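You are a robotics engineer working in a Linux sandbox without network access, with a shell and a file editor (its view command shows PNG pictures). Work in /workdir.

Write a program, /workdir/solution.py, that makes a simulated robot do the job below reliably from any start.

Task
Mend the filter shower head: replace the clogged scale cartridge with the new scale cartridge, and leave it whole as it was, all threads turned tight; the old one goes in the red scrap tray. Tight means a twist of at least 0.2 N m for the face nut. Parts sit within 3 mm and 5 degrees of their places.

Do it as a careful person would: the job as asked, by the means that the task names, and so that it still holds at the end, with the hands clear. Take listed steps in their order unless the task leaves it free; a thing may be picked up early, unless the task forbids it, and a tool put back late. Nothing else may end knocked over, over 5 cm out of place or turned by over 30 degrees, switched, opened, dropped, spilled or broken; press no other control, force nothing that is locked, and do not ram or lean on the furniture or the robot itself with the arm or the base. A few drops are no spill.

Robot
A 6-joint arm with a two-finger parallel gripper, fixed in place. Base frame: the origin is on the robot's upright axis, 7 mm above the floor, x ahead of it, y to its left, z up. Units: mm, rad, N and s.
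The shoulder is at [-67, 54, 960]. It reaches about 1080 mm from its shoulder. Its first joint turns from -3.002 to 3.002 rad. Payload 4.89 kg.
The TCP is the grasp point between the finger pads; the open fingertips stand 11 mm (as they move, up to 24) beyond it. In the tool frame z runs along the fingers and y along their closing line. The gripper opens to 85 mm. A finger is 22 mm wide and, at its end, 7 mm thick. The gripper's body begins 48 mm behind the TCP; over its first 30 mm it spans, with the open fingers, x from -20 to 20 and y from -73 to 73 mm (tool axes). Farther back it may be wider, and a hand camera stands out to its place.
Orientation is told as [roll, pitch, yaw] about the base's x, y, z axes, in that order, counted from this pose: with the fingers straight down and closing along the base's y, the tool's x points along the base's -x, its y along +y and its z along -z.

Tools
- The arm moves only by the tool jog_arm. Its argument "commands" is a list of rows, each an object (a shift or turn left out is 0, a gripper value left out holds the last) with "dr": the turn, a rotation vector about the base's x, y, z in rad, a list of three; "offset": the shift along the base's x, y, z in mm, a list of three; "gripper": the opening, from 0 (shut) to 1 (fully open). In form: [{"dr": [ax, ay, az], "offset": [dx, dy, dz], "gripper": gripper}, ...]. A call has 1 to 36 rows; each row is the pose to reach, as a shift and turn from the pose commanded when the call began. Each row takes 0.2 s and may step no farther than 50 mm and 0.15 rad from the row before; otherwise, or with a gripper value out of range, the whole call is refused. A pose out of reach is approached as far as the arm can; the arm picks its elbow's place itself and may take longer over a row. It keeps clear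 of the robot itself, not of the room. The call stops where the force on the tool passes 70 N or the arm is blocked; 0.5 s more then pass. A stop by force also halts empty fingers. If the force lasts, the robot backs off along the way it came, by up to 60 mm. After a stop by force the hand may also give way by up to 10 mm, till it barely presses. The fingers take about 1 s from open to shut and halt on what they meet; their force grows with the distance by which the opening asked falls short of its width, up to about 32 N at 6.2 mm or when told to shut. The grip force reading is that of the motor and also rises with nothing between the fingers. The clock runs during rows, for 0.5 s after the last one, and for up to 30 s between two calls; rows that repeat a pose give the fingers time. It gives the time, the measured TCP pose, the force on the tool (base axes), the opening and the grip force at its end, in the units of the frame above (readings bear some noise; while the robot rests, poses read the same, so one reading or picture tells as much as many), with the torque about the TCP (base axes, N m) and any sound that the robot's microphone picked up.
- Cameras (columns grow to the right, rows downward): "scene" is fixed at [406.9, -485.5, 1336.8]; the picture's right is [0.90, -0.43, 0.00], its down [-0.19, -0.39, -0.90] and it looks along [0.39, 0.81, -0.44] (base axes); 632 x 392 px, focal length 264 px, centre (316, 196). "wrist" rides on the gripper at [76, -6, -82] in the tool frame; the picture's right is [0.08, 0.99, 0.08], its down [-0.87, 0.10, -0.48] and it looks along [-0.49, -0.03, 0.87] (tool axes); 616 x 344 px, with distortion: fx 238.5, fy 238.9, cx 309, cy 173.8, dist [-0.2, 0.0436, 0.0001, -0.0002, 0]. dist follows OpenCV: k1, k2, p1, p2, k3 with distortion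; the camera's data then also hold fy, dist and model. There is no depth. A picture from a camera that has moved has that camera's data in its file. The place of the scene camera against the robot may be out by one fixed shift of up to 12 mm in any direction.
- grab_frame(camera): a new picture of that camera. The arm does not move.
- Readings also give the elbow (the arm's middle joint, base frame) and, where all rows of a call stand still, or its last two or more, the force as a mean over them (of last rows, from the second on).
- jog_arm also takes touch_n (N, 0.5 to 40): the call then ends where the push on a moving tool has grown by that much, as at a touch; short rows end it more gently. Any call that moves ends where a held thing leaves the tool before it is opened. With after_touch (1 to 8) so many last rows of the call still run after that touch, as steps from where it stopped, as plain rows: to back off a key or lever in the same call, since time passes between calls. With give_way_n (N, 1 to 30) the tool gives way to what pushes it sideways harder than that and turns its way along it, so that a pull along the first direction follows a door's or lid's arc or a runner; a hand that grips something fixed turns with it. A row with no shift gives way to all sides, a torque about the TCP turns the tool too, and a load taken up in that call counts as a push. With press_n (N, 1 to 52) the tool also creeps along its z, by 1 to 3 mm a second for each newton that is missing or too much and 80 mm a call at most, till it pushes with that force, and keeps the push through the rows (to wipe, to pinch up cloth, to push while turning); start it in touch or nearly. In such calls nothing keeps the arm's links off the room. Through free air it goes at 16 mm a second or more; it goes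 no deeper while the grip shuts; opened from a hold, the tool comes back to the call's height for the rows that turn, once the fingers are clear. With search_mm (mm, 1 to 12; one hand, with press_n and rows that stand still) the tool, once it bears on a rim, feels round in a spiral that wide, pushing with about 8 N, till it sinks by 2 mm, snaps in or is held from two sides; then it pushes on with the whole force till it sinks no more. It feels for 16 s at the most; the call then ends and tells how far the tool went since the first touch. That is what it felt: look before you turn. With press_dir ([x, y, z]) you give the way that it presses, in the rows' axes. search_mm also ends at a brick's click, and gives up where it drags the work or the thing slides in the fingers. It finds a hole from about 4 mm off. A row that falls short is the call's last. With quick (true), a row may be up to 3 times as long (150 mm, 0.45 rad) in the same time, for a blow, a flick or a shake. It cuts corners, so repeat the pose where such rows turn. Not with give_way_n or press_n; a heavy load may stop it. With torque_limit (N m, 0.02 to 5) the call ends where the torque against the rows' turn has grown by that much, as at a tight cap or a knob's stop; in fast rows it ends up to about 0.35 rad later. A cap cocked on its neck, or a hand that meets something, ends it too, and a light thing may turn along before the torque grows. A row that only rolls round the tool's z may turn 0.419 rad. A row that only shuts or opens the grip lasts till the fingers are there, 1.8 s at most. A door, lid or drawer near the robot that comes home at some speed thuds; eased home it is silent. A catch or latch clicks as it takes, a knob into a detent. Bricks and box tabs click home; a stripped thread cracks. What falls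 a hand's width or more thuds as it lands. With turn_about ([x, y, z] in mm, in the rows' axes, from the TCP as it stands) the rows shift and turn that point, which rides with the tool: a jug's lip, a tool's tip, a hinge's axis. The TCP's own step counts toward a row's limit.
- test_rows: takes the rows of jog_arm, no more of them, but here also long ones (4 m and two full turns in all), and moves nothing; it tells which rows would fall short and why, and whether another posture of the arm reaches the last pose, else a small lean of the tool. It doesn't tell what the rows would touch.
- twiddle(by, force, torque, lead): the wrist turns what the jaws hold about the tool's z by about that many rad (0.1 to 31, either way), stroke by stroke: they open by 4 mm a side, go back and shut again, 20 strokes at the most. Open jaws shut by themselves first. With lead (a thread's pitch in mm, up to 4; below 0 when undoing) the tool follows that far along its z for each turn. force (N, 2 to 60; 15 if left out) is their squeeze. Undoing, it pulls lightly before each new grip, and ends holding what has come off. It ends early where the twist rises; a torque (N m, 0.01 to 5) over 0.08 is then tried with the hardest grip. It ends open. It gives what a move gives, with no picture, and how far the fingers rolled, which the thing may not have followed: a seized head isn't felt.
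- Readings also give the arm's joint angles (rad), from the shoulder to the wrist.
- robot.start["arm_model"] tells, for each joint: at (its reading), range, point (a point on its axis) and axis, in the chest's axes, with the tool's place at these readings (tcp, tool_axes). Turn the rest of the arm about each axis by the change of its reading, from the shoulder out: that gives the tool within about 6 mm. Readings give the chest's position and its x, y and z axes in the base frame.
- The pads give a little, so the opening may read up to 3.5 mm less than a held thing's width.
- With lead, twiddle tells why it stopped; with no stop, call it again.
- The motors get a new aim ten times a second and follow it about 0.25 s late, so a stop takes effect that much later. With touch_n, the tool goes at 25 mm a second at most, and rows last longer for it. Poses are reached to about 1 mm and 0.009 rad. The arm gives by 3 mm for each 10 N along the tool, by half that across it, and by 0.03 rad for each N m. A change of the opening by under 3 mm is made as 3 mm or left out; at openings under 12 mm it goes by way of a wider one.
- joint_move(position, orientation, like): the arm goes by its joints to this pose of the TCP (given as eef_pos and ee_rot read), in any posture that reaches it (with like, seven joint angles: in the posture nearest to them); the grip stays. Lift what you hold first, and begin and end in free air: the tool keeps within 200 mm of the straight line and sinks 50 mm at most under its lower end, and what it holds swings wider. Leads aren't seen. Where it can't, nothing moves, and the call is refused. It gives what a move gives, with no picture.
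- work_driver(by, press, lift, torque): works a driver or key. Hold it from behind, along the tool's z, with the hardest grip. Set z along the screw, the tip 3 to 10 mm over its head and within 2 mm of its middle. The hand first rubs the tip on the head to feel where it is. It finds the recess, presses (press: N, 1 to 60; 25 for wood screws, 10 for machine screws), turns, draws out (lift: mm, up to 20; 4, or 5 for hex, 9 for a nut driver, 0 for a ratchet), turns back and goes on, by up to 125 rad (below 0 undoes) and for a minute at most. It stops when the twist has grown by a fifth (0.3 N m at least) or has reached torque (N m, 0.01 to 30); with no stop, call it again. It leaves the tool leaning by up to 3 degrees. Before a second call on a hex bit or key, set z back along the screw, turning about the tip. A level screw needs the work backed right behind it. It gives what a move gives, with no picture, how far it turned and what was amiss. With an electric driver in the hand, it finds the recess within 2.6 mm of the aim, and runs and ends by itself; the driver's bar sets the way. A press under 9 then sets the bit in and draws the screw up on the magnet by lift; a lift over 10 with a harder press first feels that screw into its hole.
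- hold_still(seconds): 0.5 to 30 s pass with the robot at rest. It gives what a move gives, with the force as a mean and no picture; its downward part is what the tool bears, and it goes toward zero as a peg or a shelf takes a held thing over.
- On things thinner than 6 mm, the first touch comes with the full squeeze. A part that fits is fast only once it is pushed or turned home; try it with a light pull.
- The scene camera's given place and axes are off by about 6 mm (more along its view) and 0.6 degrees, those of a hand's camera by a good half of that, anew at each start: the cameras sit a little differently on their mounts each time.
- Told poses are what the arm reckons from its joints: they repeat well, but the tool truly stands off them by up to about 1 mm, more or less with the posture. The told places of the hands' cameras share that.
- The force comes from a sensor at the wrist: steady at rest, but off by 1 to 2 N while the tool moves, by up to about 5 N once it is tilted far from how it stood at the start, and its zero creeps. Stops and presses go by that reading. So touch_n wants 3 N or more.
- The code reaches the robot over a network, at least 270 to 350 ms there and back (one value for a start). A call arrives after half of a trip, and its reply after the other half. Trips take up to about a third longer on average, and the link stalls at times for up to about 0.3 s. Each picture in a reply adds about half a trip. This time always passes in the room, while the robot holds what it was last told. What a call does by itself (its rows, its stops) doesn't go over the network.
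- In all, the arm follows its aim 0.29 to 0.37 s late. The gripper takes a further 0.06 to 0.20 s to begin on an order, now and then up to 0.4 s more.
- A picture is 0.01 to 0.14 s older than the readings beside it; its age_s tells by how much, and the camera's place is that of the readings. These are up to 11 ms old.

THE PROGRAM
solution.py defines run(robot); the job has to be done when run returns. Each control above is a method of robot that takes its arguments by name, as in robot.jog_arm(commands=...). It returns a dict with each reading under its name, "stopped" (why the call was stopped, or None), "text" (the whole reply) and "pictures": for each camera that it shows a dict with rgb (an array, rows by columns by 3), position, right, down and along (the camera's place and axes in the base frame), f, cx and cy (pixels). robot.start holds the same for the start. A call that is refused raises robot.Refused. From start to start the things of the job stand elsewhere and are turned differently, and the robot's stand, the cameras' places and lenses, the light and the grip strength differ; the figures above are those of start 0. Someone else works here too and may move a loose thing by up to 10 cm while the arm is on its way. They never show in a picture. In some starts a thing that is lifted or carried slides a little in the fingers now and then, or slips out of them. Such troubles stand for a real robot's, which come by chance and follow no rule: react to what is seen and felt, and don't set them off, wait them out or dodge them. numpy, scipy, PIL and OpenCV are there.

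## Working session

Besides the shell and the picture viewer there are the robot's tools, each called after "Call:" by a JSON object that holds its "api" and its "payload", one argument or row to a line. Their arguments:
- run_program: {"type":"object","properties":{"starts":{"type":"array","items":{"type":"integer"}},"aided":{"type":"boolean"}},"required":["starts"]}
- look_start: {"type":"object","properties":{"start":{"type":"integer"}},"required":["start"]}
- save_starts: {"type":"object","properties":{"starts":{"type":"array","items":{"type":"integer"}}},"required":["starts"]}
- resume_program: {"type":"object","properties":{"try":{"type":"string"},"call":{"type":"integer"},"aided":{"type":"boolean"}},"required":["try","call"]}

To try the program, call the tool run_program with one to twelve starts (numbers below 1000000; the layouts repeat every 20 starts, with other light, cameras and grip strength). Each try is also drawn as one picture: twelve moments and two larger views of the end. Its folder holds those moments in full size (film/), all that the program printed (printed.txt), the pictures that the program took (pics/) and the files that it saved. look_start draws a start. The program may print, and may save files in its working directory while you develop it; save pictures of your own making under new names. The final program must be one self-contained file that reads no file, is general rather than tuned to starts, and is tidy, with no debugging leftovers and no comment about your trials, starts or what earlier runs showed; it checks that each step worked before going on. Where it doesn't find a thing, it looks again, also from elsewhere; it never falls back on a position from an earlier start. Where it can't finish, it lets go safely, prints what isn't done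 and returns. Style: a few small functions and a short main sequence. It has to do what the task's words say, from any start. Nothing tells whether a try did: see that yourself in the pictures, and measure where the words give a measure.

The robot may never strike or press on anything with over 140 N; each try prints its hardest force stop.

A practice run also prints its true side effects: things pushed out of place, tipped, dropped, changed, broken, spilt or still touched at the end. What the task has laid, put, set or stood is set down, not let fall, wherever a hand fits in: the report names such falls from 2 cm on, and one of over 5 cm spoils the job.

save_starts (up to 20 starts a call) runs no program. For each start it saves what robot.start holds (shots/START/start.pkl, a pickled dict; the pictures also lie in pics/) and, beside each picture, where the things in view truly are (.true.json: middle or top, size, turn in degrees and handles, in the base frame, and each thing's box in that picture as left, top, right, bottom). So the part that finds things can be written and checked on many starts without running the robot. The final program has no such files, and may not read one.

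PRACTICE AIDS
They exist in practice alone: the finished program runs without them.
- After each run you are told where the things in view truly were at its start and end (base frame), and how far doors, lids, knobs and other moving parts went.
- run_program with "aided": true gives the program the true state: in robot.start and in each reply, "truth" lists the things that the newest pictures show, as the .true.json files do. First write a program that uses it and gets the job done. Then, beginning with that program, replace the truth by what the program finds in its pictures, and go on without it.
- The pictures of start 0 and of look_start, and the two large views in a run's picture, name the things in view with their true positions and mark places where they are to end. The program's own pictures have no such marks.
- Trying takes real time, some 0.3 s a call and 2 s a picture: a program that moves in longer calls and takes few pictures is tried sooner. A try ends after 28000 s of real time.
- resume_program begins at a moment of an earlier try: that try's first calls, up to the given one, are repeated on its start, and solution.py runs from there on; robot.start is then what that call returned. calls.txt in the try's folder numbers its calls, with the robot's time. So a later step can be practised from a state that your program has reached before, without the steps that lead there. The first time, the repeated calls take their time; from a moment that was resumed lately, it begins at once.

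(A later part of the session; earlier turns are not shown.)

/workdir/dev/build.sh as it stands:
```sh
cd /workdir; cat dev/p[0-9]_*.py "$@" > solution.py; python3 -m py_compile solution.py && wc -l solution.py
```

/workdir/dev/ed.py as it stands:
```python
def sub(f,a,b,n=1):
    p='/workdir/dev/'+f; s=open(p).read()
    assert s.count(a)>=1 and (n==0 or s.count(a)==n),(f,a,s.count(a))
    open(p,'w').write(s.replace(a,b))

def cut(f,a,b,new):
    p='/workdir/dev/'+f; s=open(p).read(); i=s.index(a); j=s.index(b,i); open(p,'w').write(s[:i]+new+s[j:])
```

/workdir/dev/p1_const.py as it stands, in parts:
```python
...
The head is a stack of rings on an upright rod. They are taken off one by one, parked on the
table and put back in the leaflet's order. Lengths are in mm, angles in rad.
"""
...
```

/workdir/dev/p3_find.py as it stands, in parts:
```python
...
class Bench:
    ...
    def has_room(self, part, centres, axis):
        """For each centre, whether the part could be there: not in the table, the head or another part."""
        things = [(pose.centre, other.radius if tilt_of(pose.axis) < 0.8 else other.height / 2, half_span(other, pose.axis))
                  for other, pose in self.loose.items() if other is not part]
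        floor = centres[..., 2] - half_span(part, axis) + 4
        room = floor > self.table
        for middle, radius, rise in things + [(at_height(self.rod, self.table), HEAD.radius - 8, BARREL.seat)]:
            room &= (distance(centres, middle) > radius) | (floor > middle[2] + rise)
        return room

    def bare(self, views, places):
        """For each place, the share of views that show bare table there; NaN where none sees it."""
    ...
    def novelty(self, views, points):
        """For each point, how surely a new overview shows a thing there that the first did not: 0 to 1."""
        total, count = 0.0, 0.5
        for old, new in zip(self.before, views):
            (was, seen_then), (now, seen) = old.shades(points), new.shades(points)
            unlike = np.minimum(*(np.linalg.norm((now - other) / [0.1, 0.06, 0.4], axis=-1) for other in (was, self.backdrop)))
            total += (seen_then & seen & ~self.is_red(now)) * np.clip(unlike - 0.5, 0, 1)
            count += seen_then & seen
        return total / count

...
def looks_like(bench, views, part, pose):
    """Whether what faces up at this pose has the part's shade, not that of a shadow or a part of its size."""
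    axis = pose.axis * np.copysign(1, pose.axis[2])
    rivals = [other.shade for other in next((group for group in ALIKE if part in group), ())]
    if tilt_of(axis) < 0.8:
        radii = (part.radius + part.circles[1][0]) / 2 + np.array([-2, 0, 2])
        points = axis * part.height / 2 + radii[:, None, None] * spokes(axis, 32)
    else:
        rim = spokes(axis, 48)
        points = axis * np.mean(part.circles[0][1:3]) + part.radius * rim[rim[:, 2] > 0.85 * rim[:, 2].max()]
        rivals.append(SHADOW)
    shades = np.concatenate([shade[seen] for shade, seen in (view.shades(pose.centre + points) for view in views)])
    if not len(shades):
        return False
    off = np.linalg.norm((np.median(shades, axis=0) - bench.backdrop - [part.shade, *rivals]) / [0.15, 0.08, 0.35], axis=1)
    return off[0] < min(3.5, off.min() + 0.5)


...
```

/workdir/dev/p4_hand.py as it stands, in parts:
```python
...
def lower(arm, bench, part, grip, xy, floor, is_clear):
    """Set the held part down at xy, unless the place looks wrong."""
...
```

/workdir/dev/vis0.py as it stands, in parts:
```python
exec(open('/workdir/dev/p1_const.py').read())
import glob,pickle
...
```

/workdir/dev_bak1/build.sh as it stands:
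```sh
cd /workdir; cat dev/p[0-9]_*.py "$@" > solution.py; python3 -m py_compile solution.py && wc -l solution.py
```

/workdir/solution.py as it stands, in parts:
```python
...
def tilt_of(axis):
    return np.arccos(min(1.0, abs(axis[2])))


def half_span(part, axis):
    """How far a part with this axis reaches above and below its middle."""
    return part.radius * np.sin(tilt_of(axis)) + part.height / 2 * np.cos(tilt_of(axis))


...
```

```bash
cd /workdir && cat dev/p4_hand.py
```

```text
# ---------------------------------------------------------------- handling parts

def grip_place(bench, part, pose, rot):
    """The TCP's place for a grip across a part, with the fingertips just short of what it lies on."""
    inset = 8 if tilt_of(pose.axis) > 0.8 else min(part.height / 2 - 1.4, 5)
    up = rot.apply(UP)
    corner = pose.centre[2] - inset * up[2] - 11 * np.hypot(*up[:2])
    return pose.centre + (tip_reach(2 * part.radius - 1) - inset) * up + max(0, bench.table + 1.2 - corner) * UP


def clearance(obstacles, tcp, rot, gap):
    """The least distance of the hand and its camera from the obstacles."""
    edges = [np.linspace(block[:4], block[4:], 5) for block in hand_blocks(gap)]
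    camera = np.mgrid[-110:-30:25, -25:26:25, 62:63].reshape(3, -1).T
    body = np.concatenate([45 * spokes(UP, 12) + level * UP for level in range(80, 260, 25)])
    tips = [[0, side * gap / 2, -tip_reach(gap)] for side in (-1, 1)]
    hand = tcp + rot.apply(np.concatenate([np.reshape(edges, (-1, 3)), camera, body, tips]))
    over = np.maximum(hand[:, None, 2] - obstacles[:, 2], 0)
    return np.hypot(distance(hand[:, None], obstacles), over).min(initial=100)


def choose_grip(arm, bench, part, pose, shunned):
    """Yaw, pitch and opening for a grip that is in reach and clear of the things around."""
    tilt, axis = tilt_of(pose.axis), pose.axis * np.copysign(1, pose.axis[2])
    if tilt > 0.3:
        heading = np.arctan2(axis[1], axis[0])
        leans = [min(tilt, LEAN), 0.25, 0.0] + ([-LEAN] if tilt > 1.4 else [])
        ways = [(heading + turns * np.pi, lean * (-1) ** turns) for turns in (-1, 0, 1) for lean in leans]
    else:
        pitches = (0.0, -0.3, 0.3 if top_side(part, pose.axis)[2] > 0 else np.pi / 2 - LEAN)
        ways = [(yaw, pitch) for yaw in np.arange(-12, 13) * np.pi / 12 for pitch in pitches]
    obstacles, options = bench.obstacles(part, pose.centre), []
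    bearing = np.arctan2(pose.centre[1], pose.centre[0])
    for yaw, pitch in ways:
        rot = hand_rot(yaw, pitch)
        tcp = grip_place(bench, part, pose, rot)
        askew = np.arccos(np.clip(top_side(part, rot.inv().apply(pose.axis))[2], -1, 1))
        cost = 0.5 * abs(yaw) + 15 * askew + 10 * sum(abs(yaw - old) < 0.4 for old in shunned)
        for slack in (16, 8) if abs(yaw - bearing) < 2.7 else ():
            gap = 2 * part.radius + slack
            options.append((cost - 0.1 * slack - 2 * min(clearance(obstacles, tcp, rot, gap), 10), yaw, pitch, gap))
    for _, yaw, pitch, gap in sorted(options)[:80]:
        tcp = grip_place(bench, part, pose, hand_rot(yaw, pitch))
        if arm.reaches([at_height(tcp, bench.table + TRAVEL), tcp], yaw, pitch):
            return yaw, pitch, gap
    raise Failed(f"the {part.name} is out of reach")


def check_held(arm, bench, part):
    bench.loose[part] = bench.lying(part, arm.pos)
    if not arm.holds(part):
        raise Retry(f"The {part.name} is not in the fingers.")


def carry(arm, bench, part, place, yaw=None, pitch=None, step=20, **options):
    arm.move(place, yaw, pitch, step, **options)
    check_held(arm, bench, part)


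def close_on(arm, bench, part, pose):
    """Shut the fingers on a part; returns its pose in the hand's frame."""
    arm.jaws(2 * part.radius - 6)
    check_held(arm, bench, part)
    back = arm.rot.inv()
    return Pose(back.apply(pose.centre - arm.pos) * [1, 0, 1], top_side(part, unit(back.apply(pose.axis) * [1, 0, 1])))


def see_in_hand(arm, bench, part, grip):
    """Measure how the part lies in the fingers; returns that pose and the view past the part."""
    view = arm.look()
    centre, axis = arm.pos + arm.rot.apply(grip.centre), arm.rot.apply(grip.axis)
    steady = refine([view], part, Pose(centre, axis), 5)
    centres = centre + arm.rot.apply(np.mgrid[-12:13, 0:1, -12:9:2].reshape(3, -1).T)
    guesses = []
    for pitch in np.arange(-5, 6) * 0.12:
        turned = (arm.rot * hand_rot(0, pitch)).apply(grip.axis)
        scores = match([view], part, centres, turned)
        guesses.append((scores.max(), Pose(centres[scores.argmax()], turned)))
    slid = refine([view], part, max(guesses, key=lambda guess: guess[0])[1], 5)
    pose = likelier([view], part, steady, slid)
    view.hide_part(part, pose)
    return Pose(*arm.rot.inv().apply([pose.centre - arm.pos, pose.axis])), view


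def tcp_for(part, grip, rot, xy, floor):
    """The TCP's place at which the held part's middle is over xy and its lowest point at height floor."""
    return at_height(xy, floor + half_span(part, rot.apply(grip.axis))) - rot.apply(grip.centre)


def lift_clear(arm, bench, part, grip, **options):
    """Lift the held part until it passes over the rod."""
    z = tcp_for(part, grip, arm.rot, arm.pos, bench.table + ROD_TOP + 14)[2]
    carry(arm, bench, part, at_height(arm.goal, max(z, arm.pos[2])), **options)
    return arm.pos[2] > z - 5


def let_go(arm, bench, part):
    arm.jaws(2 * part.radius + 12)
    arm.rise(bench.table + TRAVEL)


def unscrew(arm, bench):
    """Turn the nut off its thread; it ends held. Returns its pose in the hand."""
    last, force = None, 30
    for _ in range(8):
        top = top_of(arm, bench, NUT, 18)
        if last is not None and top < last + 0.8:
            force = 60
        last = top
        arm.jaws(2 * NUT.radius + 12)
        arm.move(at_height(bench.rod, bench.table + top - 12.5 + tip_reach(2 * NUT.radius)), step=5)
        stopped = arm.twiddle(by=-31, force=force, lead=-PITCH)
        if "come off" in stopped or "left the tool" in stopped:
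            return Pose(-21 * UP, UP)
    raise Failed("the face nut did not come off")


def take_from_rod(arm, bench, part, pose):
    if part is NUT:
        grip = unscrew(arm, bench)
    else:
        seat = bench.seat(part)
        pose = seat if np.linalg.norm(pose.centre - seat.centre) < 4 else pose
        tcp = grip_place(bench, part, pose, hand_rot(0, 0))
        arm.move(at_height(tcp, bench.table + TRAVEL), 0.0, 0.0, gap=2 * part.radius + 14)
        arm.feel(tcp[2], step=5, force=6)
        grip = close_on(arm, bench, part, pose)
    if not any(lift_clear(arm, bench, part, grip, step=5, touch_n=force) for force in (15, 35)):
        let_go(arm, bench, part)
        raise Retry(f"The {part.name} does not lift off the rod.")
    return grip


def take_from_table(arm, bench, part, pose, score, shunned):
    yaw, pitch, gap = choose_grip(arm, bench, part, pose, shunned)
    rot = hand_rot(yaw, pitch)
    tcp = grip_place(bench, part, pose, rot)
    arm.move(at_height(tcp, max(bench.table + TRAVEL, tcp[2] + 50)), yaw, pitch, gap=gap)
    arm.move(tcp + (22 + half_span(part, pose.axis)) * UP, step=25)
    pose = best_fit(bench, [arm.look()], part, at_height(disc(pose.centre, 3, 1), pose.centre[2]), pose.axis, score / 2)
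    if not pose:
        raise Retry(f"The {part.name} has moved.")
    tcp = grip_place(bench, part, pose, rot)
    arm.move(at_height(tcp, arm.goal[2]))
    arm.feel(tcp[2], step=4, force=5)
    if arm.pos[2] > tcp[2] + 2.5:
        shunned.append(yaw)
        raise Retry(f"The fingers met something beside the {part.name}.")
    shunned.append(yaw)
    grip = close_on(arm, bench, part, pose)
    shunned.pop()
    carry(arm, bench, part, tcp + 20 * UP, step=10)
    return see_in_hand(arm, bench, part, grip)[0]


def laying_pitch(grip):
    """The hand's pitch that lays a held part down top up; failing that, on its rim or upside down."""
    askew = np.arctan2(grip.axis[0], grip.axis[2])
    rest = 0 if abs(askew) < 1.8 else np.pi / 2 if abs(askew) < 2.4 else np.pi
    return float(np.clip(np.copysign(rest, askew) - askew, -LEAN, LEAN))


def lower(arm, bench, part, grip, xy, floor, is_clear):
    """Set the held part down at xy, unless the place looks wrong."""
    pitch = laying_pitch(grip)
    carry(arm, bench, part, tcp_for(part, grip, hand_rot(0, pitch), xy, bench.table + ROD_TOP + 14), 0.0, pitch)
    for height in (45, 8):
        grip, view = see_in_hand(arm, bench, part, grip)
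        if not is_clear(view):
            return False
        pitch = laying_pitch(grip)
        carry(arm, bench, part, tcp_for(part, grip, hand_rot(0, pitch), xy, floor + height), 0.0, pitch)
    down = arm.goal[2] - 8
    for _ in range(2):
        arm.feel(down - 8)
        if arm.pos[2] < down + 1.5:
            break
    check_held(arm, bench, part)
    axis = arm.rot.apply(grip.axis)
    axis = unit(axis * [1, 1, 0]) if tilt_of(axis) > 1.4 else UP
    bench.loose[part] = Pose(at_height(xy, floor + half_span(part, axis)), axis)
    let_go(arm, bench, part)
    return True


def park(arm, bench, part, grip):
    """Lay the held part on a bare place of the table."""
    taken = []
    for _ in range(8):
        lift_clear(arm, bench, part, grip)
        spot = bench.parking(part, laying_pitch(grip), taken)
        around = disc(spot, part.radius + 20, 3)
        if lower(arm, bench, part, grip, spot, bench.table, lambda view: np.mean(bench.bare([view], around) == 0) < 0.06):
            return
        taken.append(spot)
    raise Failed(f"no bare place was found for the {part.name}")


def see_tray(arm, bench):
    """Look where the tray stands now; the hand keeps what it holds. Returns the view that shows it."""
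    last = bench.tray.mean(axis=0)
    for shift in ([0, 0], [-100, 0], [0, 110], [0, -110], [100, 0], [-200, 0]):
        arm.move(at_height(last + shift - [20, 0], bench.table + 250), 0.0, 0.0, step=25)
        view = arm.look()
        if bench.find_tray([view]) and view.shades(at_height(bench.tray, bench.table + 24))[1].all():
            return view
    raise Failed("the red tray was not found")


def scrap(arm, bench, part, grip):
    """Lay the held part in the red tray and see that it lies there."""
    check_square(arm, bench, part, grip)
    for _ in range(4):
        lift_clear(arm, bench, part, grip)
        spot = bench.tray.mean(axis=0)
        around = disc(spot, 36, 3)
        if lower(arm, bench, part, grip, spot, bench.table + 4,
                 lambda view: np.mean(bench.red([view], around, 4) == 0) < 0.04):
            break
        lift_clear(arm, bench, part, grip)
        see_tray(arm, bench)
    else:
        raise Failed("the red tray was not found")
    view = see_tray(arm, bench)
    inside = at_height(disc(bench.tray.mean(axis=0), 36, 1.5), bench.table + 4 + part.height / 2)
    if not best_fit(bench, [view], part, inside, least=0.45):
        raise Retry(f"The {part.name} is not seen in the tray.")


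def slide_on(arm, bench, part, grip):
    """Thread the held part on the rod and lower it until it bears; returns how far over its seat it is."""
    level = hand_rot(0, 0)
    lift_clear(arm, bench, part, grip)
    carry(arm, bench, part, tcp_for(part, grip, level, bench.rod, bench.table + ROD_TOP + 14), 0.0, 0.0)
    grip = check_square(arm, bench, part, see_in_hand(arm, bench, part, grip)[0])
    seated = tcp_for(part, Pose(grip.centre, UP), level, bench.rod, bench.table + part.seat)
    mouth = (CARBON.seat + CARBON.height if part is BARREL else ROD_TOP) - part.seat
    carry(arm, bench, part, seated + (mouth + 5) * UP, step=10)
    if arm.feel(seated[2] + mouth - 4, step=1.2) and arm.holds(part):
        arm.move(arm.aim, rest=3, press_n=8, search_mm=3)
    for force in (5, 8, 12):
        check_held(arm, bench, part)
        arm.goal = arm.aim
        if arm.pos[2] > seated[2] + 12:
            arm.feel(seated[2] + 4, step=4, force=force)
        arm.feel(seated[2] - 3, step=1.5, force=force)
        if arm.pos[2] - seated[2] < (11.5 if part is NUT else 1.5):
            break
    check_held(arm, bench, part)
    return arm.pos[2] - seated[2]


def check_square(arm, bench, part, grip):
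    """A part that lies askew or on the very fingertips is laid down, to be taken anew."""
    overlap = tip_reach(arm.gap) + grip.centre[2] + part.height / 2
    if grip.axis[2] < np.cos(0.05) or abs(grip.centre[0]) > 7 or not 2 < overlap < part.height + 1:
        park(arm, bench, part, grip)
        raise LaidDown(f"The {part.name} did not lie square in the fingers.")
    return grip


def fit(arm, bench, part, grip):
    """Put the held part on its seat and feel that it is down."""
    check_square(arm, bench, part, grip)
    if slide_on(arm, bench, part, grip) > (12.5 if part is NUT else 3):
        park(arm, bench, part, grip)
        raise LaidDown(f"The {part.name} did not go down the rod.")
    arm.jaws(2 * part.radius + 12)
    if part is NUT:
        tighten(arm, bench)
    error = top_of(arm, bench, part, 12) - part.seat - part.height
    arm.rise(bench.table + TRAVEL)
    if abs(error) > 1.8:
        raise Retry(f"The {part.name} stands {error:.1f} mm off its seat.")
    del bench.loose[part]


def tighten(arm, bench):
    """Screw the nut down and firm it up, then try that it withstands the twist."""
    for twist in TIGHT * np.array([1.5, 1.5, 1.5, 1.5, 1.3, 1.2, 1.1]):
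        top = top_of(arm, bench, NUT, 18)
        arm.jaws(2 * NUT.radius + 12)
        arm.move(at_height(bench.rod, bench.table + top - 10 + tip_reach(2 * NUT.radius)), step=5)
        if "twist" in arm.twiddle(by=31, force=30, lead=PITCH, torque=twist):
            arm.twiddle(by=0.5, force=60, lead=PITCH, torque=2.5 * TIGHT)
            if "twist" in arm.twiddle(by=0.3, force=60, lead=PITCH, torque=twist):
                print(f"The face nut withstands {twist:.2f} N m.")
                return
    raise Retry("The face nut does not come tight.")


def shift(arm, bench, part, deliver):
    """Take a part from wherever it is and deliver it, anew after a slip or a miss."""
    shunned, undisturbed = [], True
    for _ in range(12):
        try:
            pose, score = locate(arm, bench, part, undisturbed)
            if bench.on_rod(part, pose):
                grip = take_from_rod(arm, bench, part, pose)
            else:
                grip = take_from_table(arm, bench, part, pose, score, shunned)
            return deliver(arm, bench, part, grip)
        except Retry as trouble:
            print(trouble)
            undisturbed = isinstance(trouble, LaidDown)
    raise Failed(f"the {part.name} could not be moved")


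def withdraw(arm, bench):
    """Set down whatever is still held and take the hand away."""
    if arm.gap > 10 and arm.reply["grasp_force"] > 6:
        arm.goal = arm.aim
        arm.feel(bench.table + 10, step=4)
        arm.jaws(arm.gap + 12)
    arm.rise(bench.table + TRAVEL + 40)


def run(robot):
    arm, bench = Arm(robot), Bench()
    stack = [SIEVE, CARBON, BARREL, SWIRL, PLATE, NUT]
    steps = [(part, park) for part in reversed(stack)] + [(OLD, scrap)] + [(part, fit) for part in [NEW] + stack]
    try:
        survey(arm, bench)
        while steps:
            shift(arm, bench, *steps[0])
            steps.pop(0)
        print("The shower head is mended.")
    except (Failed, robot.Refused) as reason:
        print(f"Stopped: {reason}. Not done:", ", ".join(f"{step.__name__} {part.name}" for part, step in steps))
    withdraw(arm, bench)
```

```bash
cd /workdir && python3 - <<'E'
exec(open('dev/ed.py').read())
sub('dev/p1_const.py', "table and put back in the leaflet's order.", "table and put back as they were.")
E
head -6 dev/p1_const.py; sh dev/build.sh; grep -n -i "spy\|pickle\|truth\|open(" solution.py; awk 'length>120' solution.py | wc -l; awk 'length>120 {print FILENAME":"FNR": "length}' dev/p*.py
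```

```text
"""Replace the scale cartridge of the filter shower head.

The head is a stack of rings on an upright rod. They are taken off one by one, parked on the
table and put back in the leaflet's order. Lengths are in mm, angles in rad.
"""
from collections import namedtuple
1071 solution.py
4
dev/p3_find.py:107: 124
dev/p3_find.py:142: 127
dev/p3_find.py:245: 123
dev/p4_hand.py:195: 122Traceback (most recent call last):
  File "<stdin>", line 2, in <module>
  File "<string>", line 2, in sub
FileNotFoundError: [Errno 2] No such file or directory: '/workdir/dev/dev/p1_const.py'
```

```bash
cd /workdir && cat dev/ed.py; python3 - <<'E'
exec(open('dev/ed.py').read())
sub('p1_const.py', "table and put back in the leaflet's order.", "table and put back as they were.")
sub('p3_find.py', """        things = [(pose.centre, other.radius if tilt_of(pose.axis) < 0.8 else other.height / 2, half_span(other, pose.axis))
                  for other, pose in self.loose.items() if other is not part]""",
"""        things = [(pose.centre, other.radius if tilt_of(pose.axis) < 0.8 else other.height / 2,
                   half_span(other, pose.axis)) for other, pose in self.loose.items() if other is not part]""")
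sub('p3_find.py', """            unlike = np.minimum(*(np.linalg.norm((now - other) / [0.1, 0.06, 0.4], axis=-1) for other in (was, self.backdrop)))
""", """            unlike = np.linalg.norm(np.array([now - was, now - self.backdrop]) / [0.1, 0.06, 0.4], axis=-1).min(axis=0)
""")
sub('p3_find.py', """    off = np.linalg.norm((np.median(shades, axis=0) - bench.backdrop - [part.shade, *rivals]) / [0.15, 0.08, 0.35], axis=1)
""", """    shade = np.median(shades, axis=0) - bench.backdrop
    off = np.linalg.norm((shade - [part.shade, *rivals]) / [0.15, 0.08, 0.35], axis=1)
""")
sub('p4_hand.py', """        if lower(arm, bench, part, grip, spot, bench.table, lambda view: np.mean(bench.bare([view], around) == 0) < 0.06):
""", """        if lower(arm, bench, part, grip, spot, bench.table,
                 lambda view: np.mean(bench.bare([view], around) == 0) < 0.06):
""")
E
head -6 dev/p1_const.py; sh dev/build.sh; grep -n -i "spy\|pickle\|truth\|open(" solution.py; awk 'length>120 {print FILENAME":"FNR": "length}' dev/p*.py
```

```text
def sub(f,a,b,n=1):
    p='/workdir/dev/'+f; s=open(p).read()
    assert s.count(a)>=1 and (n==0 or s.count(a)==n),(f,a,s.count(a))
    open(p,'w').write(s.replace(a,b))

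def cut(f,a,b,new):
    p='/workdir/dev/'+f; s=open(p).read(); i=s.index(a); j=s.index(b,i); open(p,'w').write(s[:i]+new+s[j:])
"""Replace the scale cartridge of the filter shower head.

The head is a stack of rings on an upright rod. They are taken off one by one, parked on the
table and put back as they were. Lengths are in mm, angles in rad.
"""
from collections import namedtuple
1073 solution.py
```

Call:
{"api": "run_program", "payload": {
  "starts": [1000]
}}

```text
start 1000: the program ran to its end; ended at 995 s after 350 calls; force stops 0; side effects: none; picture: runs/021_start1000/film.png
truly, at the start (base frame, mm): new scale cartridge middle [680.0, 188.0, 742.0], turned 62.0 degrees; filter barrel middle [626.0, 496.0, 781.0], turned 11.0 degrees; swirl disc middle [626.0, 496.0, 804.0], turned 11.0 degrees; spray plate middle [626.0, 496.0, 811.0], turned 11.0 degrees; face nut middle [626.0, 496.0, 825.0], turned 52.0 degrees; red scrap tray top [492.0, 450.0, 737.0], turned 145.0 degrees; wall bracket pack middle [793.0, 0.0, 763.0], turned -59.0 degrees
truly, at the end (base frame, mm): filter barrel middle [626.0, 496.0, 781.0], turned 12.0 degrees; swirl disc middle [626.0, 496.0, 803.0], turned 12.0 degrees; spray plate middle [626.0, 495.0, 811.0], turned 12.0 degrees; face nut middle [626.0, 496.0, 823.0], turned -123.0 degrees; clogged scale cartridge middle [493.0, 448.0, 746.0], turned 11.0 degrees; red scrap tray top [492.0, 450.0, 737.0], turned 145.0 degrees; scrap tray middle [492.0, 450.0, 745.0], turned 145.0 degrees; leaflet middle [933.0, 497.0, 866.0], turned -75.0 degrees
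The face nut withstands 0.30 N m.
The shower head is mended.
```

View /workdir/runs/021_start1000/film.png

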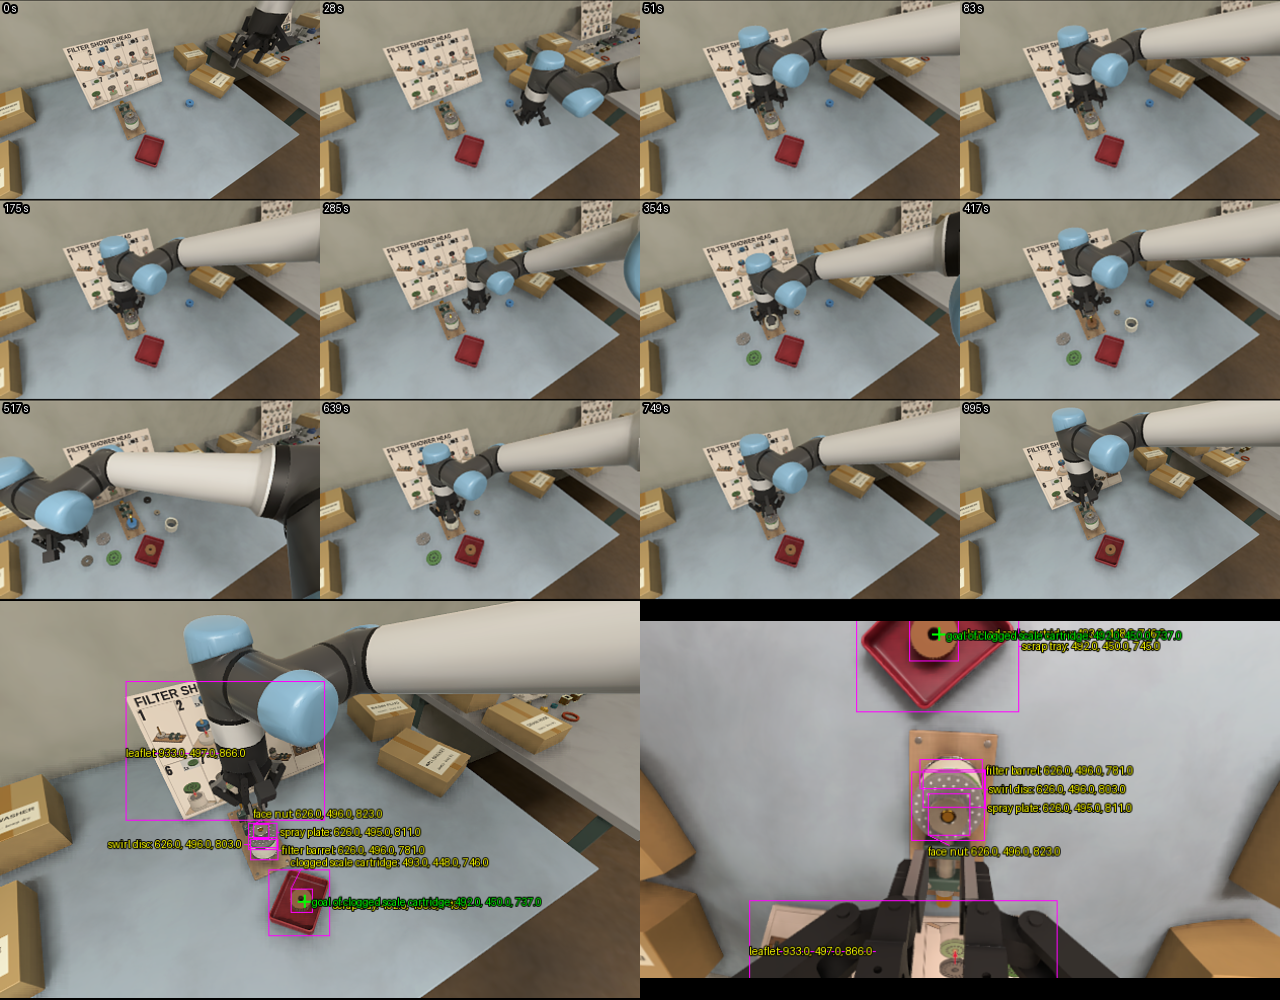

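```bash
cd /workdir && cp solution.py dev/solution_clean1.py; cat dev/x_drop.py dev/x_cfg.py dev/spy.py; ls runs | tail -20
```

```text
def _exp(robot):
    arm,bench=Arm(robot),Bench(); rng=np.random.default_rng(_SEED)
    arm.mount,b=_pk.load(open('/workdir/runs/'+_RUN+'/bench.pk','rb')); vars(bench).update(b)
    if bench.top.shape!=GRID.shape[:2]: bench.top,bench.free=[np.pad(x,((20,0),(20,60)),mode='edge') for x in (bench.top,bench.free)]
    import glob
    bench.before=[View(d['pic'],np.array(d['state']['eef_pos']),Rotation.from_euler('xyz',d['state']['ee_rot']),85,arm.mount) for d in [_pk.load(open(f,'rb')) for f in sorted(glob.glob('/workdir/runs/'+_RUN+'/s*.pkl'))[:6]]]
    arm.rise(bench.table+400); arm.move(at_height(bench.rod-[120,0],bench.table+400))
    def truth(): return {t['name']:t for t in robot.grab_frame(camera='wrist')['truth']}
    T=truth()
    for p in (NUT,PLATE,SWIRL,BARREL,CARBON,SIEVE,NEW): bench.loose[p]=bench.lying(p,T[p.name]['centre'])
    bench.loose[OLD]=Pose(at_height(bench.tray.mean(0),bench.table+13),UP)
    def dropper(arm,bench,part,grip):
        lift_clear(arm,bench,part,grip)
        xy=bench.rod+(arm.pos[:2]-bench.rod)*rng.uniform(0.03,1)**_POW
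        pitch=rng.choice(_PITCH)*rng.choice([1,1,-0.6])
        arm.move(tcp_for(part,grip,hand_rot(0,pitch),xy,bench.table+ROD_TOP+14+40*(abs(pitch)>.7)),0.0,pitch)
        arm.move(arm.aim,gap=85,rest=10)
        bench.loose[part]=bench.lying(part,arm.pos)
        print('DROP',part.name,'at',(xy-bench.rod).round(),'pitch',round(pitch,1),end=' ')
    lost=set()
    for part in _PARTS:
        if part in lost: continue
        try:
            shift(arm,bench,part,dropper)
            arm.rise(bench.table+300); arm.move(arm.aim-[60,0,0],0.0,0.0); t=truth().get(part.name)
            print('->',t and ((t['centre']-at_height(bench.rod,bench.table)).round(),t['tilt']))
            shift(arm,bench,part,park_square)
        except Failed as e:
            print('FAILED',e); lost.add(part); withdraw(arm,bench)
def park_square(arm,bench,part,grip):
    park(arm,bench,part,check_square(arm,bench,part,grip))
_run=_exp
_RUN='011_start3'; _SEED=2; _POW=1.5; _PITCH=[0,0.4,1.0,1.4]; _PARTS=[NUT,SWIRL,NUT,PLATE,NUT,PLATE,SWIRL,SIEVE,BARREL]

# ---- development logger (not part of the final program) ----
import pickle as _pk, sys as _sys
class _Spy:
    def __init__(s, r):
        s._r=r; s.start=r.start; s.Refused=r.Refused; s._last=r.start; s._n=0; s._f=open('log.txt','w')
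    def __getattr__(s,name):
        fn=getattr(s._r,name)
        def call(**kw):
            r=fn(**kw); s._n+=1
            f=_sys._getframe(1); st=[]; part=''
            while f and f.f_code.co_name not in('run',):
                st+=[f.f_code.co_name] if f.f_code.co_name not in ('g','move','look','<listcomp>','<genexpr>','shift') else []; p=f.f_locals.get('part')
                if p is not None and not part: part=getattr(p,'name','')
                f=f.f_back
            tag='<'.join(st[:3])+':'+part.replace(' ','_')
            if name=='grab_frame':
                _pk.dump(dict(pic=list(r['pictures'].values())[0],truth=r.get('truth'),tag=tag,state={k:v for k,v in s._last.items() if k not in('pictures','truth')}),open(f's{s._n:03d}.pkl','wb'))
                t=[(x.get('centre'),x.get('tilt')) for x in r.get('truth') or [] if x['name']==part]
                print(s._n,tag,'PIC',*t,file=s._f,flush=True)
            elif 'eef_pos' in r:
                s._last=r
                ex={k:v for k,v in r.items() if not k.startswith('stopped') and k not in('stopped','text','clock','eef_pos','ee_rot','wrist_force','mean force','ft_torque','finger_gap','grasp_force','joint angles','elbow','chest position','chest axes','truth','pictures',"joints allow a turn about the tool's z of")}
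                print(s._n,tag,name[:3],r['clock'],r['eef_pos'],r['ee_rot'],'F',r.get('mean force',r['wrist_force']),'Tz',r['ft_torque'][2],'g',r['finger_gap'],r['grasp_force'],(r['stopped'] or '').replace('the force on the tool changed by as much as was asked','TOUCH').split('; the commanded')[0],ex or '',file=s._f,flush=True)
            return r
        return call
_run=run
def run(robot):
    global print
    spy=_Spy(robot)
    import builtins
    def print(*a,**k):
        builtins.print(*a,**k)
        if 'file' not in k: builtins.print('##',*a,file=spy._f,flush=True)
    _run(spy)
def _note(name,fmt):
    f=globals()[name]
    def g(*a,**k):
        r=f(*a,**k); print('#>',name,fmt(r,*a),file=a[0].robot._f,flush=True); return r
    globals()[name]=g
if 'see_in_hand' in globals():
    _note('see_in_hand',lambda r,*a:f"{a[2].name} {r[0].centre.round(1)} {np.degrees(r[0].axis[:2]).round(1)} was {a[3].centre.round(1)}")
    _note('locate',lambda r,*a:f"{a[2].name} {r[0].centre.round(1)} {r[0].axis.round(2)} m={r[1]:.2f}")
    _note('top_of',lambda r,*a:f"{a[2].name} {r-a[2].seat-a[2].height:.2f}")
    _note('slide_on',lambda r,*a:f"{a[2].name} {r}")
    _note('choose_grip',lambda r,*a:f"{a[2].name} {np.round(r,2)}")
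    _note('survey',lambda r,*a:(_pk.dump((a[0].mount,{k:(v if k not in('loose','before') else {}) for k,v in vars(a[1]).items()}),open('bench.pk','wb')),a[0].mount.round(3),a[1].rod,a[1].table,a[1].tray.mean(0)))
017_start31
017_start32
017_start35
017_start36
017_start39
018_start39
019_start39
020_start13
020_start21
020_start22
020_start24
020_start27
020_start28
020_start29
020_start31
020_start32
020_start35
020_start36
020_start37
021_start1000
```

Call:
{"api": "run_program", "payload": {
  "starts": [1001,1022,1043,1064,1085,1106,1127,1148,1169,1190,1211,1232]
}}

```text
start 1001: the program ran to its end; ended at 1042 s after 349 calls; force stops 0; side effects: none; picture: runs/022_start1001/film.png
truly, at the start (base frame, mm): new scale cartridge middle [715.0, 215.0, 740.0], turned 129.0 degrees; filter barrel middle [806.0, 180.0, 779.0], turned -6.0 degrees; swirl disc middle [806.0, 180.0, 802.0], turned -6.0 degrees; spray plate middle [806.0, 180.0, 810.0], turned -6.0 degrees; face nut middle [806.0, 180.0, 821.0], turned -6.0 degrees; red scrap tray top [698.0, -63.0, 735.0], turned 155.0 degrees
truly, at the end (base frame, mm): filter barrel middle [807.0, 180.0, 779.0], turned -7.0 degrees; swirl disc middle [806.0, 179.0, 801.0], turned -7.0 degrees; spray plate middle [805.0, 179.0, 809.0], turned -7.0 degrees; face nut middle [806.0, 180.0, 821.0], turned -67.0 degrees; clogged scale cartridge middle [698.0, -62.0, 744.0], turned -6.0 degrees; red scrap tray top [698.0, -63.0, 735.0], turned 155.0 degrees; leaflet middle [1084.0, 188.0, 864.0], turned -82.0 degrees; scrap tray middle [698.0, -63.0, 744.0], turned 155.0 degrees
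The face nut withstands 0.30 N m.
The shower head is mended.

start 1022: the program ran to its end; ended at 1006 s after 351 calls; force stops 0; side effects: none; picture: runs/022_start1022/film.png
truly, at the start (base frame, mm): new scale cartridge middle [558.0, 277.0, 744.0], turned 34.0 degrees; filter barrel middle [612.0, 421.0, 784.0], turned 10.0 degrees; swirl disc middle [612.0, 421.0, 806.0], turned 10.0 degrees; spray plate middle [612.0, 421.0, 814.0], turned 10.0 degrees; face nut middle [612.0, 421.0, 826.0], turned -153.0 degrees; red scrap tray top [741.0, 251.0, 739.0], turned -54.0 degrees
truly, at the end (base frame, mm): filter barrel middle [614.0, 421.0, 783.0], turned 11.0 degrees; swirl disc middle [613.0, 421.0, 806.0], turned 10.0 degrees; spray plate middle [613.0, 421.0, 813.0], turned 10.0 degrees; face nut middle [612.0, 421.0, 825.0], turned 150.0 degrees; clogged scale cartridge middle [741.0, 250.0, 748.0], turned 10.0 degrees; red scrap tray top [741.0, 251.0, 739.0], turned -54.0 degrees; scrap tray middle [741.0, 251.0, 748.0], turned -54.0 degrees; leaflet middle [929.0, 457.0, 868.0], turned -72.0 degrees
The face nut withstands 0.30 N m.
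The shower head is mended.

start 1043: the program ran to its end; ended at 1023 s after 353 calls; force stops 0; side effects: none; picture: runs/022_start1043/film.png
truly, at the start (base frame, mm): new scale cartridge middle [463.0, 473.0, 745.0], turned -45.0 degrees; filter barrel middle [623.0, 479.0, 785.0], turned 12.0 degrees; spray plate middle [623.0, 479.0, 815.0], turned 12.0 degrees; face nut middle [623.0, 479.0, 827.0], turned 117.0 degrees; red scrap tray top [715.0, 209.0, 740.0], turned -156.0 degrees; wall bracket pack middle [798.0, -10.0, 766.0], turned -65.0 degrees; scrap tray middle [715.0, 209.0, 749.0], turned -156.0 degrees
truly, at the end (base frame, mm): filter barrel middle [624.0, 480.0, 785.0], turned 12.0 degrees; swirl disc middle [623.0, 480.0, 807.0], turned 12.0 degrees; spray plate middle [623.0, 479.0, 815.0], turned 12.0 degrees; face nut middle [623.0, 479.0, 826.0], turned -55.0 degrees; clogged scale cartridge middle [716.0, 209.0, 749.0], turned 12.0 degrees; red scrap tray top [715.0, 209.0, 740.0], turned -156.0 degrees; leaflet middle [922.0, 567.0, 869.0], turned -86.0 degrees; scrap tray middle [715.0, 209.0, 749.0], turned -156.0 degrees
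The face nut withstands 0.30 N m.
The shower head is mended.

start 1064: the program ran to its end; ended at 1016 s after 351 calls; force stops 0; side effects: none; picture: runs/022_start1064/film.png
truly, at the start (base frame, mm): new scale cartridge middle [709.0, -57.0, 752.0], turned 66.0 degrees; filter barrel middle [880.0, 52.0, 791.0], turned -12.0 degrees; swirl disc middle [880.0, 52.0, 813.0], turned -12.0 degrees; spray plate middle [880.0, 52.0, 821.0], turned -12.0 degrees; face nut middle [880.0, 52.0, 834.0], turned -90.0 degrees; red scrap tray top [824.0, -145.0, 746.0], turned 4.0 degrees
truly, at the end (base frame, mm): filter barrel middle [881.0, 52.0, 791.0], turned -12.0 degrees; swirl disc middle [880.0, 52.0, 813.0], turned -13.0 degrees; spray plate middle [880.0, 52.0, 821.0], turned -13.0 degrees; face nut middle [880.0, 52.0, 833.0], turned -84.0 degrees; clogged scale cartridge middle [823.0, -145.0, 756.0], turned -13.0 degrees; red scrap tray top [824.0, -145.0, 746.0], turned 4.0 degrees; scrap tray middle [824.0, -145.0, 755.0], turned 4.0 degrees; leaflet middle [1220.0, -127.0, 875.0], turned -108.0 degrees
The face nut withstands 0.30 N m.
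The shower head is mended.

start 1085: the program ran to its end; ended at 989 s after 349 calls; force stops 0; side effects: none; picture: runs/022_start1085/film.png
truly, at the start (base frame, mm): new scale cartridge middle [854.0, 105.0, 746.0], turned -129.0 degrees; filter barrel middle [920.0, 179.0, 785.0], turned -14.0 degrees; swirl disc middle [920.0, 179.0, 807.0], turned -14.0 degrees; spray plate middle [920.0, 179.0, 815.0], turned -14.0 degrees; face nut middle [920.0, 179.0, 827.0], turned -14.0 degrees; red scrap tray top [956.0, -33.0, 741.0], turned 27.0 degrees
truly, at the end (base frame, mm): filter barrel middle [921.0, 179.0, 785.0], turned -15.0 degrees; swirl disc middle [921.0, 179.0, 807.0], turned -15.0 degrees; spray plate middle [921.0, 179.0, 815.0], turned -14.0 degrees; face nut middle [920.0, 179.0, 827.0], turned -69.0 degrees; clogged scale cartridge middle [953.0, -30.0, 750.0], turned -14.0 degrees; red scrap tray top [956.0, -32.0, 741.0], turned 27.0 degrees; scrap tray middle [956.0, -32.0, 749.0], turned 27.0 degrees; leaflet middle [1185.0, 24.0, 870.0], turned -102.0 degrees
The face nut withstands 0.30 N m.
The shower head is mended.

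start 1106: the program ran to its end; ended at 1040 s after 401 calls; force stops 0; side effects: none; picture: runs/022_start1106/film.png
truly, at the start (base frame, mm): new scale cartridge middle [739.0, 13.0, 755.0], turned -14.0 degrees; filter barrel middle [776.0, 88.0, 794.0], turned -14.0 degrees; swirl disc middle [776.0, 88.0, 817.0], turned -14.0 degrees; spray plate middle [776.0, 88.0, 825.0], turned -14.0 degrees; face nut middle [776.0, 88.0, 836.0], turned 99.0 degrees; red scrap tray top [764.0, -138.0, 750.0], turned -80.0 degrees
truly, at the end (base frame, mm): filter barrel middle [777.0, 87.0, 794.0], turned -15.0 degrees; swirl disc middle [777.0, 87.0, 816.0], turned -15.0 degrees; spray plate middle [776.0, 88.0, 824.0], turned -14.0 degrees; face nut middle [776.0, 88.0, 836.0], turned -125.0 degrees; clogged scale cartridge middle [763.0, -134.0, 759.0], turned -14.0 degrees; red scrap tray top [764.0, -139.0, 750.0], turned -80.0 degrees; scrap tray middle [764.0, -139.0, 759.0], turned -80.0 degrees; leaflet middle [1063.0, 42.0, 879.0], turned -108.0 degrees
The steel sieve did not lie square in the fingers.
The steel sieve is not in the fingers.
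Looking for the steel sieve.
The face nut withstands 0.30 N m.
The shower head is mended.

start 1127: the program ran to its end; ended at 1079 s after 372 calls; force stops 0; side effects: none; picture: runs/022_start1127/film.png
truly, at the start (base frame, mm): new scale cartridge middle [786.0, 212.0, 742.0], turned 138.0 degrees; filter barrel middle [706.0, 106.0, 781.0], turned -9.0 degrees; swirl disc middle [706.0, 106.0, 804.0], turned -9.0 degrees; spray plate middle [706.0, 106.0, 812.0], turned -9.0 degrees; face nut middle [706.0, 106.0, 824.0], turned -28.0 degrees; red scrap tray top [678.0, -188.0, 737.0], turned -97.0 degrees
truly, at the end (base frame, mm): filter barrel middle [708.0, 105.0, 781.0], turned -10.0 degrees; swirl disc middle [707.0, 106.0, 803.0], turned -10.0 degrees; spray plate middle [707.0, 106.0, 811.0], turned -10.0 degrees; face nut middle [706.0, 106.0, 823.0], turned -86.0 degrees; clogged scale cartridge middle [678.0, -182.0, 746.0], turned -10.0 degrees; red scrap tray top [678.0, -188.0, 737.0], turned -97.0 degrees; leaflet middle [1018.0, 106.0, 866.0], turned -113.0 degrees; scrap tray middle [678.0, -188.0, 746.0], turned -97.0 degrees
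The new scale cartridge has moved.
Looking for the new scale cartridge.
The face nut withstands 0.30 N m.
The shower head is mended.

start 1148: the program ran to its end; ended at 1018 s after 349 calls; force stops 0; side effects: none; picture: runs/022_start1148/film.png
truly, at the start (base frame, mm): new scale cartridge middle [921.0, 240.0, 749.0], turned 23.0 degrees; filter barrel middle [872.0, 131.0, 788.0], turned -7.0 degrees; swirl disc middle [872.0, 131.0, 811.0], turned -7.0 degrees; spray plate middle [872.0, 131.0, 819.0], turned -7.0 degrees; face nut middle [872.0, 131.0, 831.0], turned -25.0 degrees; red scrap tray top [840.0, -97.0, 744.0], turned -65.0 degrees
truly, at the end (base frame, mm): filter barrel middle [873.0, 131.0, 788.0], turned -7.0 degrees; swirl disc middle [873.0, 131.0, 811.0], turned -7.0 degrees; spray plate middle [873.0, 131.0, 819.0], turned -7.0 degrees; face nut middle [872.0, 131.0, 830.0], turned -16.0 degrees; clogged scale cartridge middle [838.0, -91.0, 753.0], turned -7.0 degrees; red scrap tray top [840.0, -97.0, 744.0], turned -65.0 degrees; scrap tray middle [840.0, -97.0, 753.0], turned -65.0 degrees; leaflet middle [1162.0, -11.0, 873.0], turned -101.0 degrees
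The face nut withstands 0.30 N m.
The shower head is mended.

start 1169: the program ran to its end; ended at 1017 s after 350 calls; force stops 0; side effects: none; picture: runs/022_start1169/film.png
truly, at the start (base frame, mm): new scale cartridge middle [659.0, 213.0, 756.0], turned 54.0 degrees; filter barrel middle [695.0, 323.0, 795.0], turned -2.0 degrees; swirl disc middle [695.0, 323.0, 818.0], turned -2.0 degrees; spray plate middle [695.0, 323.0, 825.0], turned -2.0 degrees; face nut middle [695.0, 323.0, 837.0], turned -2.0 degrees; red scrap tray top [667.0, 111.0, 751.0], turned -80.0 degrees; scrap tray middle [667.0, 111.0, 760.0], turned -80.0 degrees
truly, at the end (base frame, mm): filter barrel middle [696.0, 324.0, 795.0], turned -2.0 degrees; swirl disc middle [695.0, 323.0, 818.0], turned -2.0 degrees; spray plate middle [696.0, 323.0, 826.0], turned -2.0 degrees; face nut middle [695.0, 323.0, 837.0], turned 2.0 degrees; clogged scale cartridge middle [667.0, 112.0, 760.0], turned -2.0 degrees; red scrap tray top [667.0, 111.0, 751.0], turned -80.0 degrees; scrap tray middle [667.0, 111.0, 760.0], turned -80.0 degrees; leaflet middle [1001.0, 199.0, 880.0], turned -110.0 degrees
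The face nut withstands 0.30 N m.
The shower head is mended.

start 1190: the program ran to its end; ended at 1177 s after 425 calls; force stops 0; side effects: none; picture: runs/022_start1190/film.png
truly, at the start (base frame, mm): new scale cartridge middle [721.0, 537.0, 748.0], turned -133.0 degrees; filter barrel middle [781.0, 399.0, 787.0], turned 8.0 degrees; swirl disc middle [781.0, 399.0, 810.0], turned 8.0 degrees; spray plate middle [781.0, 399.0, 818.0], turned 8.0 degrees; face nut middle [781.0, 399.0, 829.0], turned 8.0 degrees; red scrap tray top [825.0, 210.0, 743.0], turned 37.0 degrees; wall bracket pack middle [868.0, -122.0, 769.0], turned -60.0 degrees; scrap tray middle [825.0, 210.0, 752.0], turned 37.0 degrees
truly, at the end (base frame, mm): filter barrel middle [781.0, 399.0, 787.0], turned 9.0 degrees; swirl disc middle [781.0, 399.0, 810.0], turned 9.0 degrees; spray plate middle [781.0, 399.0, 818.0], turned 9.0 degrees; face nut middle [781.0, 399.0, 829.0], turned 20.0 degrees; clogged scale cartridge middle [825.0, 208.0, 752.0], turned 9.0 degrees; red scrap tray top [825.0, 210.0, 743.0], turned 37.0 degrees; scrap tray middle [825.0, 210.0, 752.0], turned 37.0 degrees; leaflet middle [1077.0, 479.0, 872.0], turned -72.0 degrees
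The spray plate is not in the fingers.
Looking for the spray plate.
The spray plate is not in the fingers.
Looking for the spray plate.
The steel sieve is not in the fingers.
Looking for the steel sieve.
The face nut withstands 0.30 N m.
The shower head is mended.

start 1211: the program ran to its end; ended at 993 s after 351 calls; force stops 0; side effects: none; picture: runs/022_start1211/film.png
truly, at the start (base frame, mm): new scale cartridge middle [574.0, 336.0, 748.0], turned 156.0 degrees; filter barrel middle [721.0, 407.0, 787.0], turned 13.0 degrees; swirl disc middle [721.0, 407.0, 809.0], turned 13.0 degrees; spray plate middle [721.0, 407.0, 817.0], turned 13.0 degrees; face nut middle [721.0, 407.0, 831.0], turned 151.0 degrees; red scrap tray top [706.0, 235.0, 742.0], turned -95.0 degrees
truly, at the end (base frame, mm): filter barrel middle [721.0, 407.0, 787.0], turned 14.0 degrees; swirl disc middle [722.0, 407.0, 809.0], turned 14.0 degrees; spray plate middle [721.0, 407.0, 817.0], turned 14.0 degrees; face nut middle [721.0, 407.0, 829.0], turned -18.0 degrees; clogged scale cartridge middle [705.0, 236.0, 752.0], turned 13.0 degrees; red scrap tray top [706.0, 235.0, 742.0], turned -95.0 degrees; scrap tray middle [706.0, 235.0, 751.0], turned -95.0 degrees; leaflet middle [1069.0, 349.0, 871.0], turned -73.0 degrees
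The face nut withstands 0.30 N m.
The shower head is mended.

start 1232: the program ran to its end; ended at 1239 s after 519 calls; force stops 0; side effects: none; picture: runs/022_start1232/film.png
truly, at the start (base frame, mm): new scale cartridge middle [656.0, 253.0, 757.0], turned 70.0 degrees; filter barrel middle [722.0, 408.0, 796.0], turned 4.0 degrees; swirl disc middle [722.0, 408.0, 818.0], turned 4.0 degrees; spray plate middle [722.0, 408.0, 826.0], turned 4.0 degrees; face nut middle [722.0, 408.0, 837.0], turned 4.0 degrees; red scrap tray top [761.0, 223.0, 751.0], turned -92.0 degrees; scrap tray middle [761.0, 223.0, 760.0], turned -92.0 degrees
truly, at the end (base frame, mm): filter barrel middle [723.0, 407.0, 796.0], turned 4.0 degrees; swirl disc middle [722.0, 408.0, 818.0], turned 29.0 degrees; spray plate middle [722.0, 407.0, 826.0], turned 5.0 degrees; face nut middle [722.0, 408.0, 837.0], turned -71.0 degrees; clogged scale cartridge middle [761.0, 223.0, 761.0], turned 4.0 degrees; red scrap tray top [761.0, 223.0, 751.0], turned -92.0 degrees; scrap tray middle [761.0, 223.0, 760.0], turned -92.0 degrees; leaflet middle [1060.0, 383.0, 880.0], turned -82.0 degrees
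The swirl disc is not in the fingers.
Looking for the swirl disc.
The carbon block has moved.
Looking for the carbon block.
The carbon block is not in the fingers.
Looking for the carbon block.
The carbon block did not lie square in the fingers.
The face nut withstands 0.30 N m.
The shower head is mended.
```

```bash
cd /workdir && cmp solution.py dev/solution_clean1.py && echo same; ls runs/022_start1232 runs/022_start1232/film; ls runs/022_start1232/pics | wc -l; ls runs/022_start1232/pics | head -8; cat runs/022_start1232/printed.txt; head -c 600 runs/022_start1232/calls.txt
```

```text
same
runs/022_start1232:
calls.txt
film
film.png
pics
printed.txt
solution.py

runs/022_start1232/film:
00_0s.png
01_25s.png
02_54s.png
03_78s.png
04_170s.png
05_347s.png
06_433s.png
07_539s.png
08_677s.png
09_795s.png
10_979s.png
11_1239s.png
198
000_scene.json
000_scene.png
000_wrist.json
000_wrist.png
003_wrist.json
003_wrist.png
006_wrist.json
006_wrist.png
The swirl disc is not in the fingers.
Looking for the swirl disc.
The carbon block has moved.
Looking for the carbon block.
The carbon block is not in the fingers.
Looking for the carbon block.
The carbon block did not lie square in the fingers.
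The face nut withstands 0.30 N m.
The shower head is mended.
1 1.0 s jog_arm
2 3.9 s jog_arm
3 4.2 s grab_frame
4 7.0 s jog_arm
5 7.3 s grab_frame
6 10.1 s jog_arm
7 10.5 s grab_frame
8 13.2 s jog_arm
9 13.6 s grab_frame
10 16.1 s jog_arm
11 16.4 s grab_frame
12 19.2 s jog_arm
13 19.5 s grab_frame
14 23.1 s jog_arm
15 25.3 s jog_arm
16 29.5 s jog_arm
17 31.9 s jog_arm
18 37.8 s jog_arm
19 38.2 s grab_frame
20 42.0 s jog_arm
21 42.3 s grab_frame
22 45.9 s jog_arm
23 49.5 s jog_arm
24 49.8 s grab_frame
25 53.5 s jog_arm
26 53.9 s grab_frame
27 57.1 s jog_arm
28 59.2 s jog_arm
29 61.3 s jog_arm
30 62.4 s jog_arm
31 65.3 s jog_arm
32 67.5 s jog_arm
33 67.8 
```

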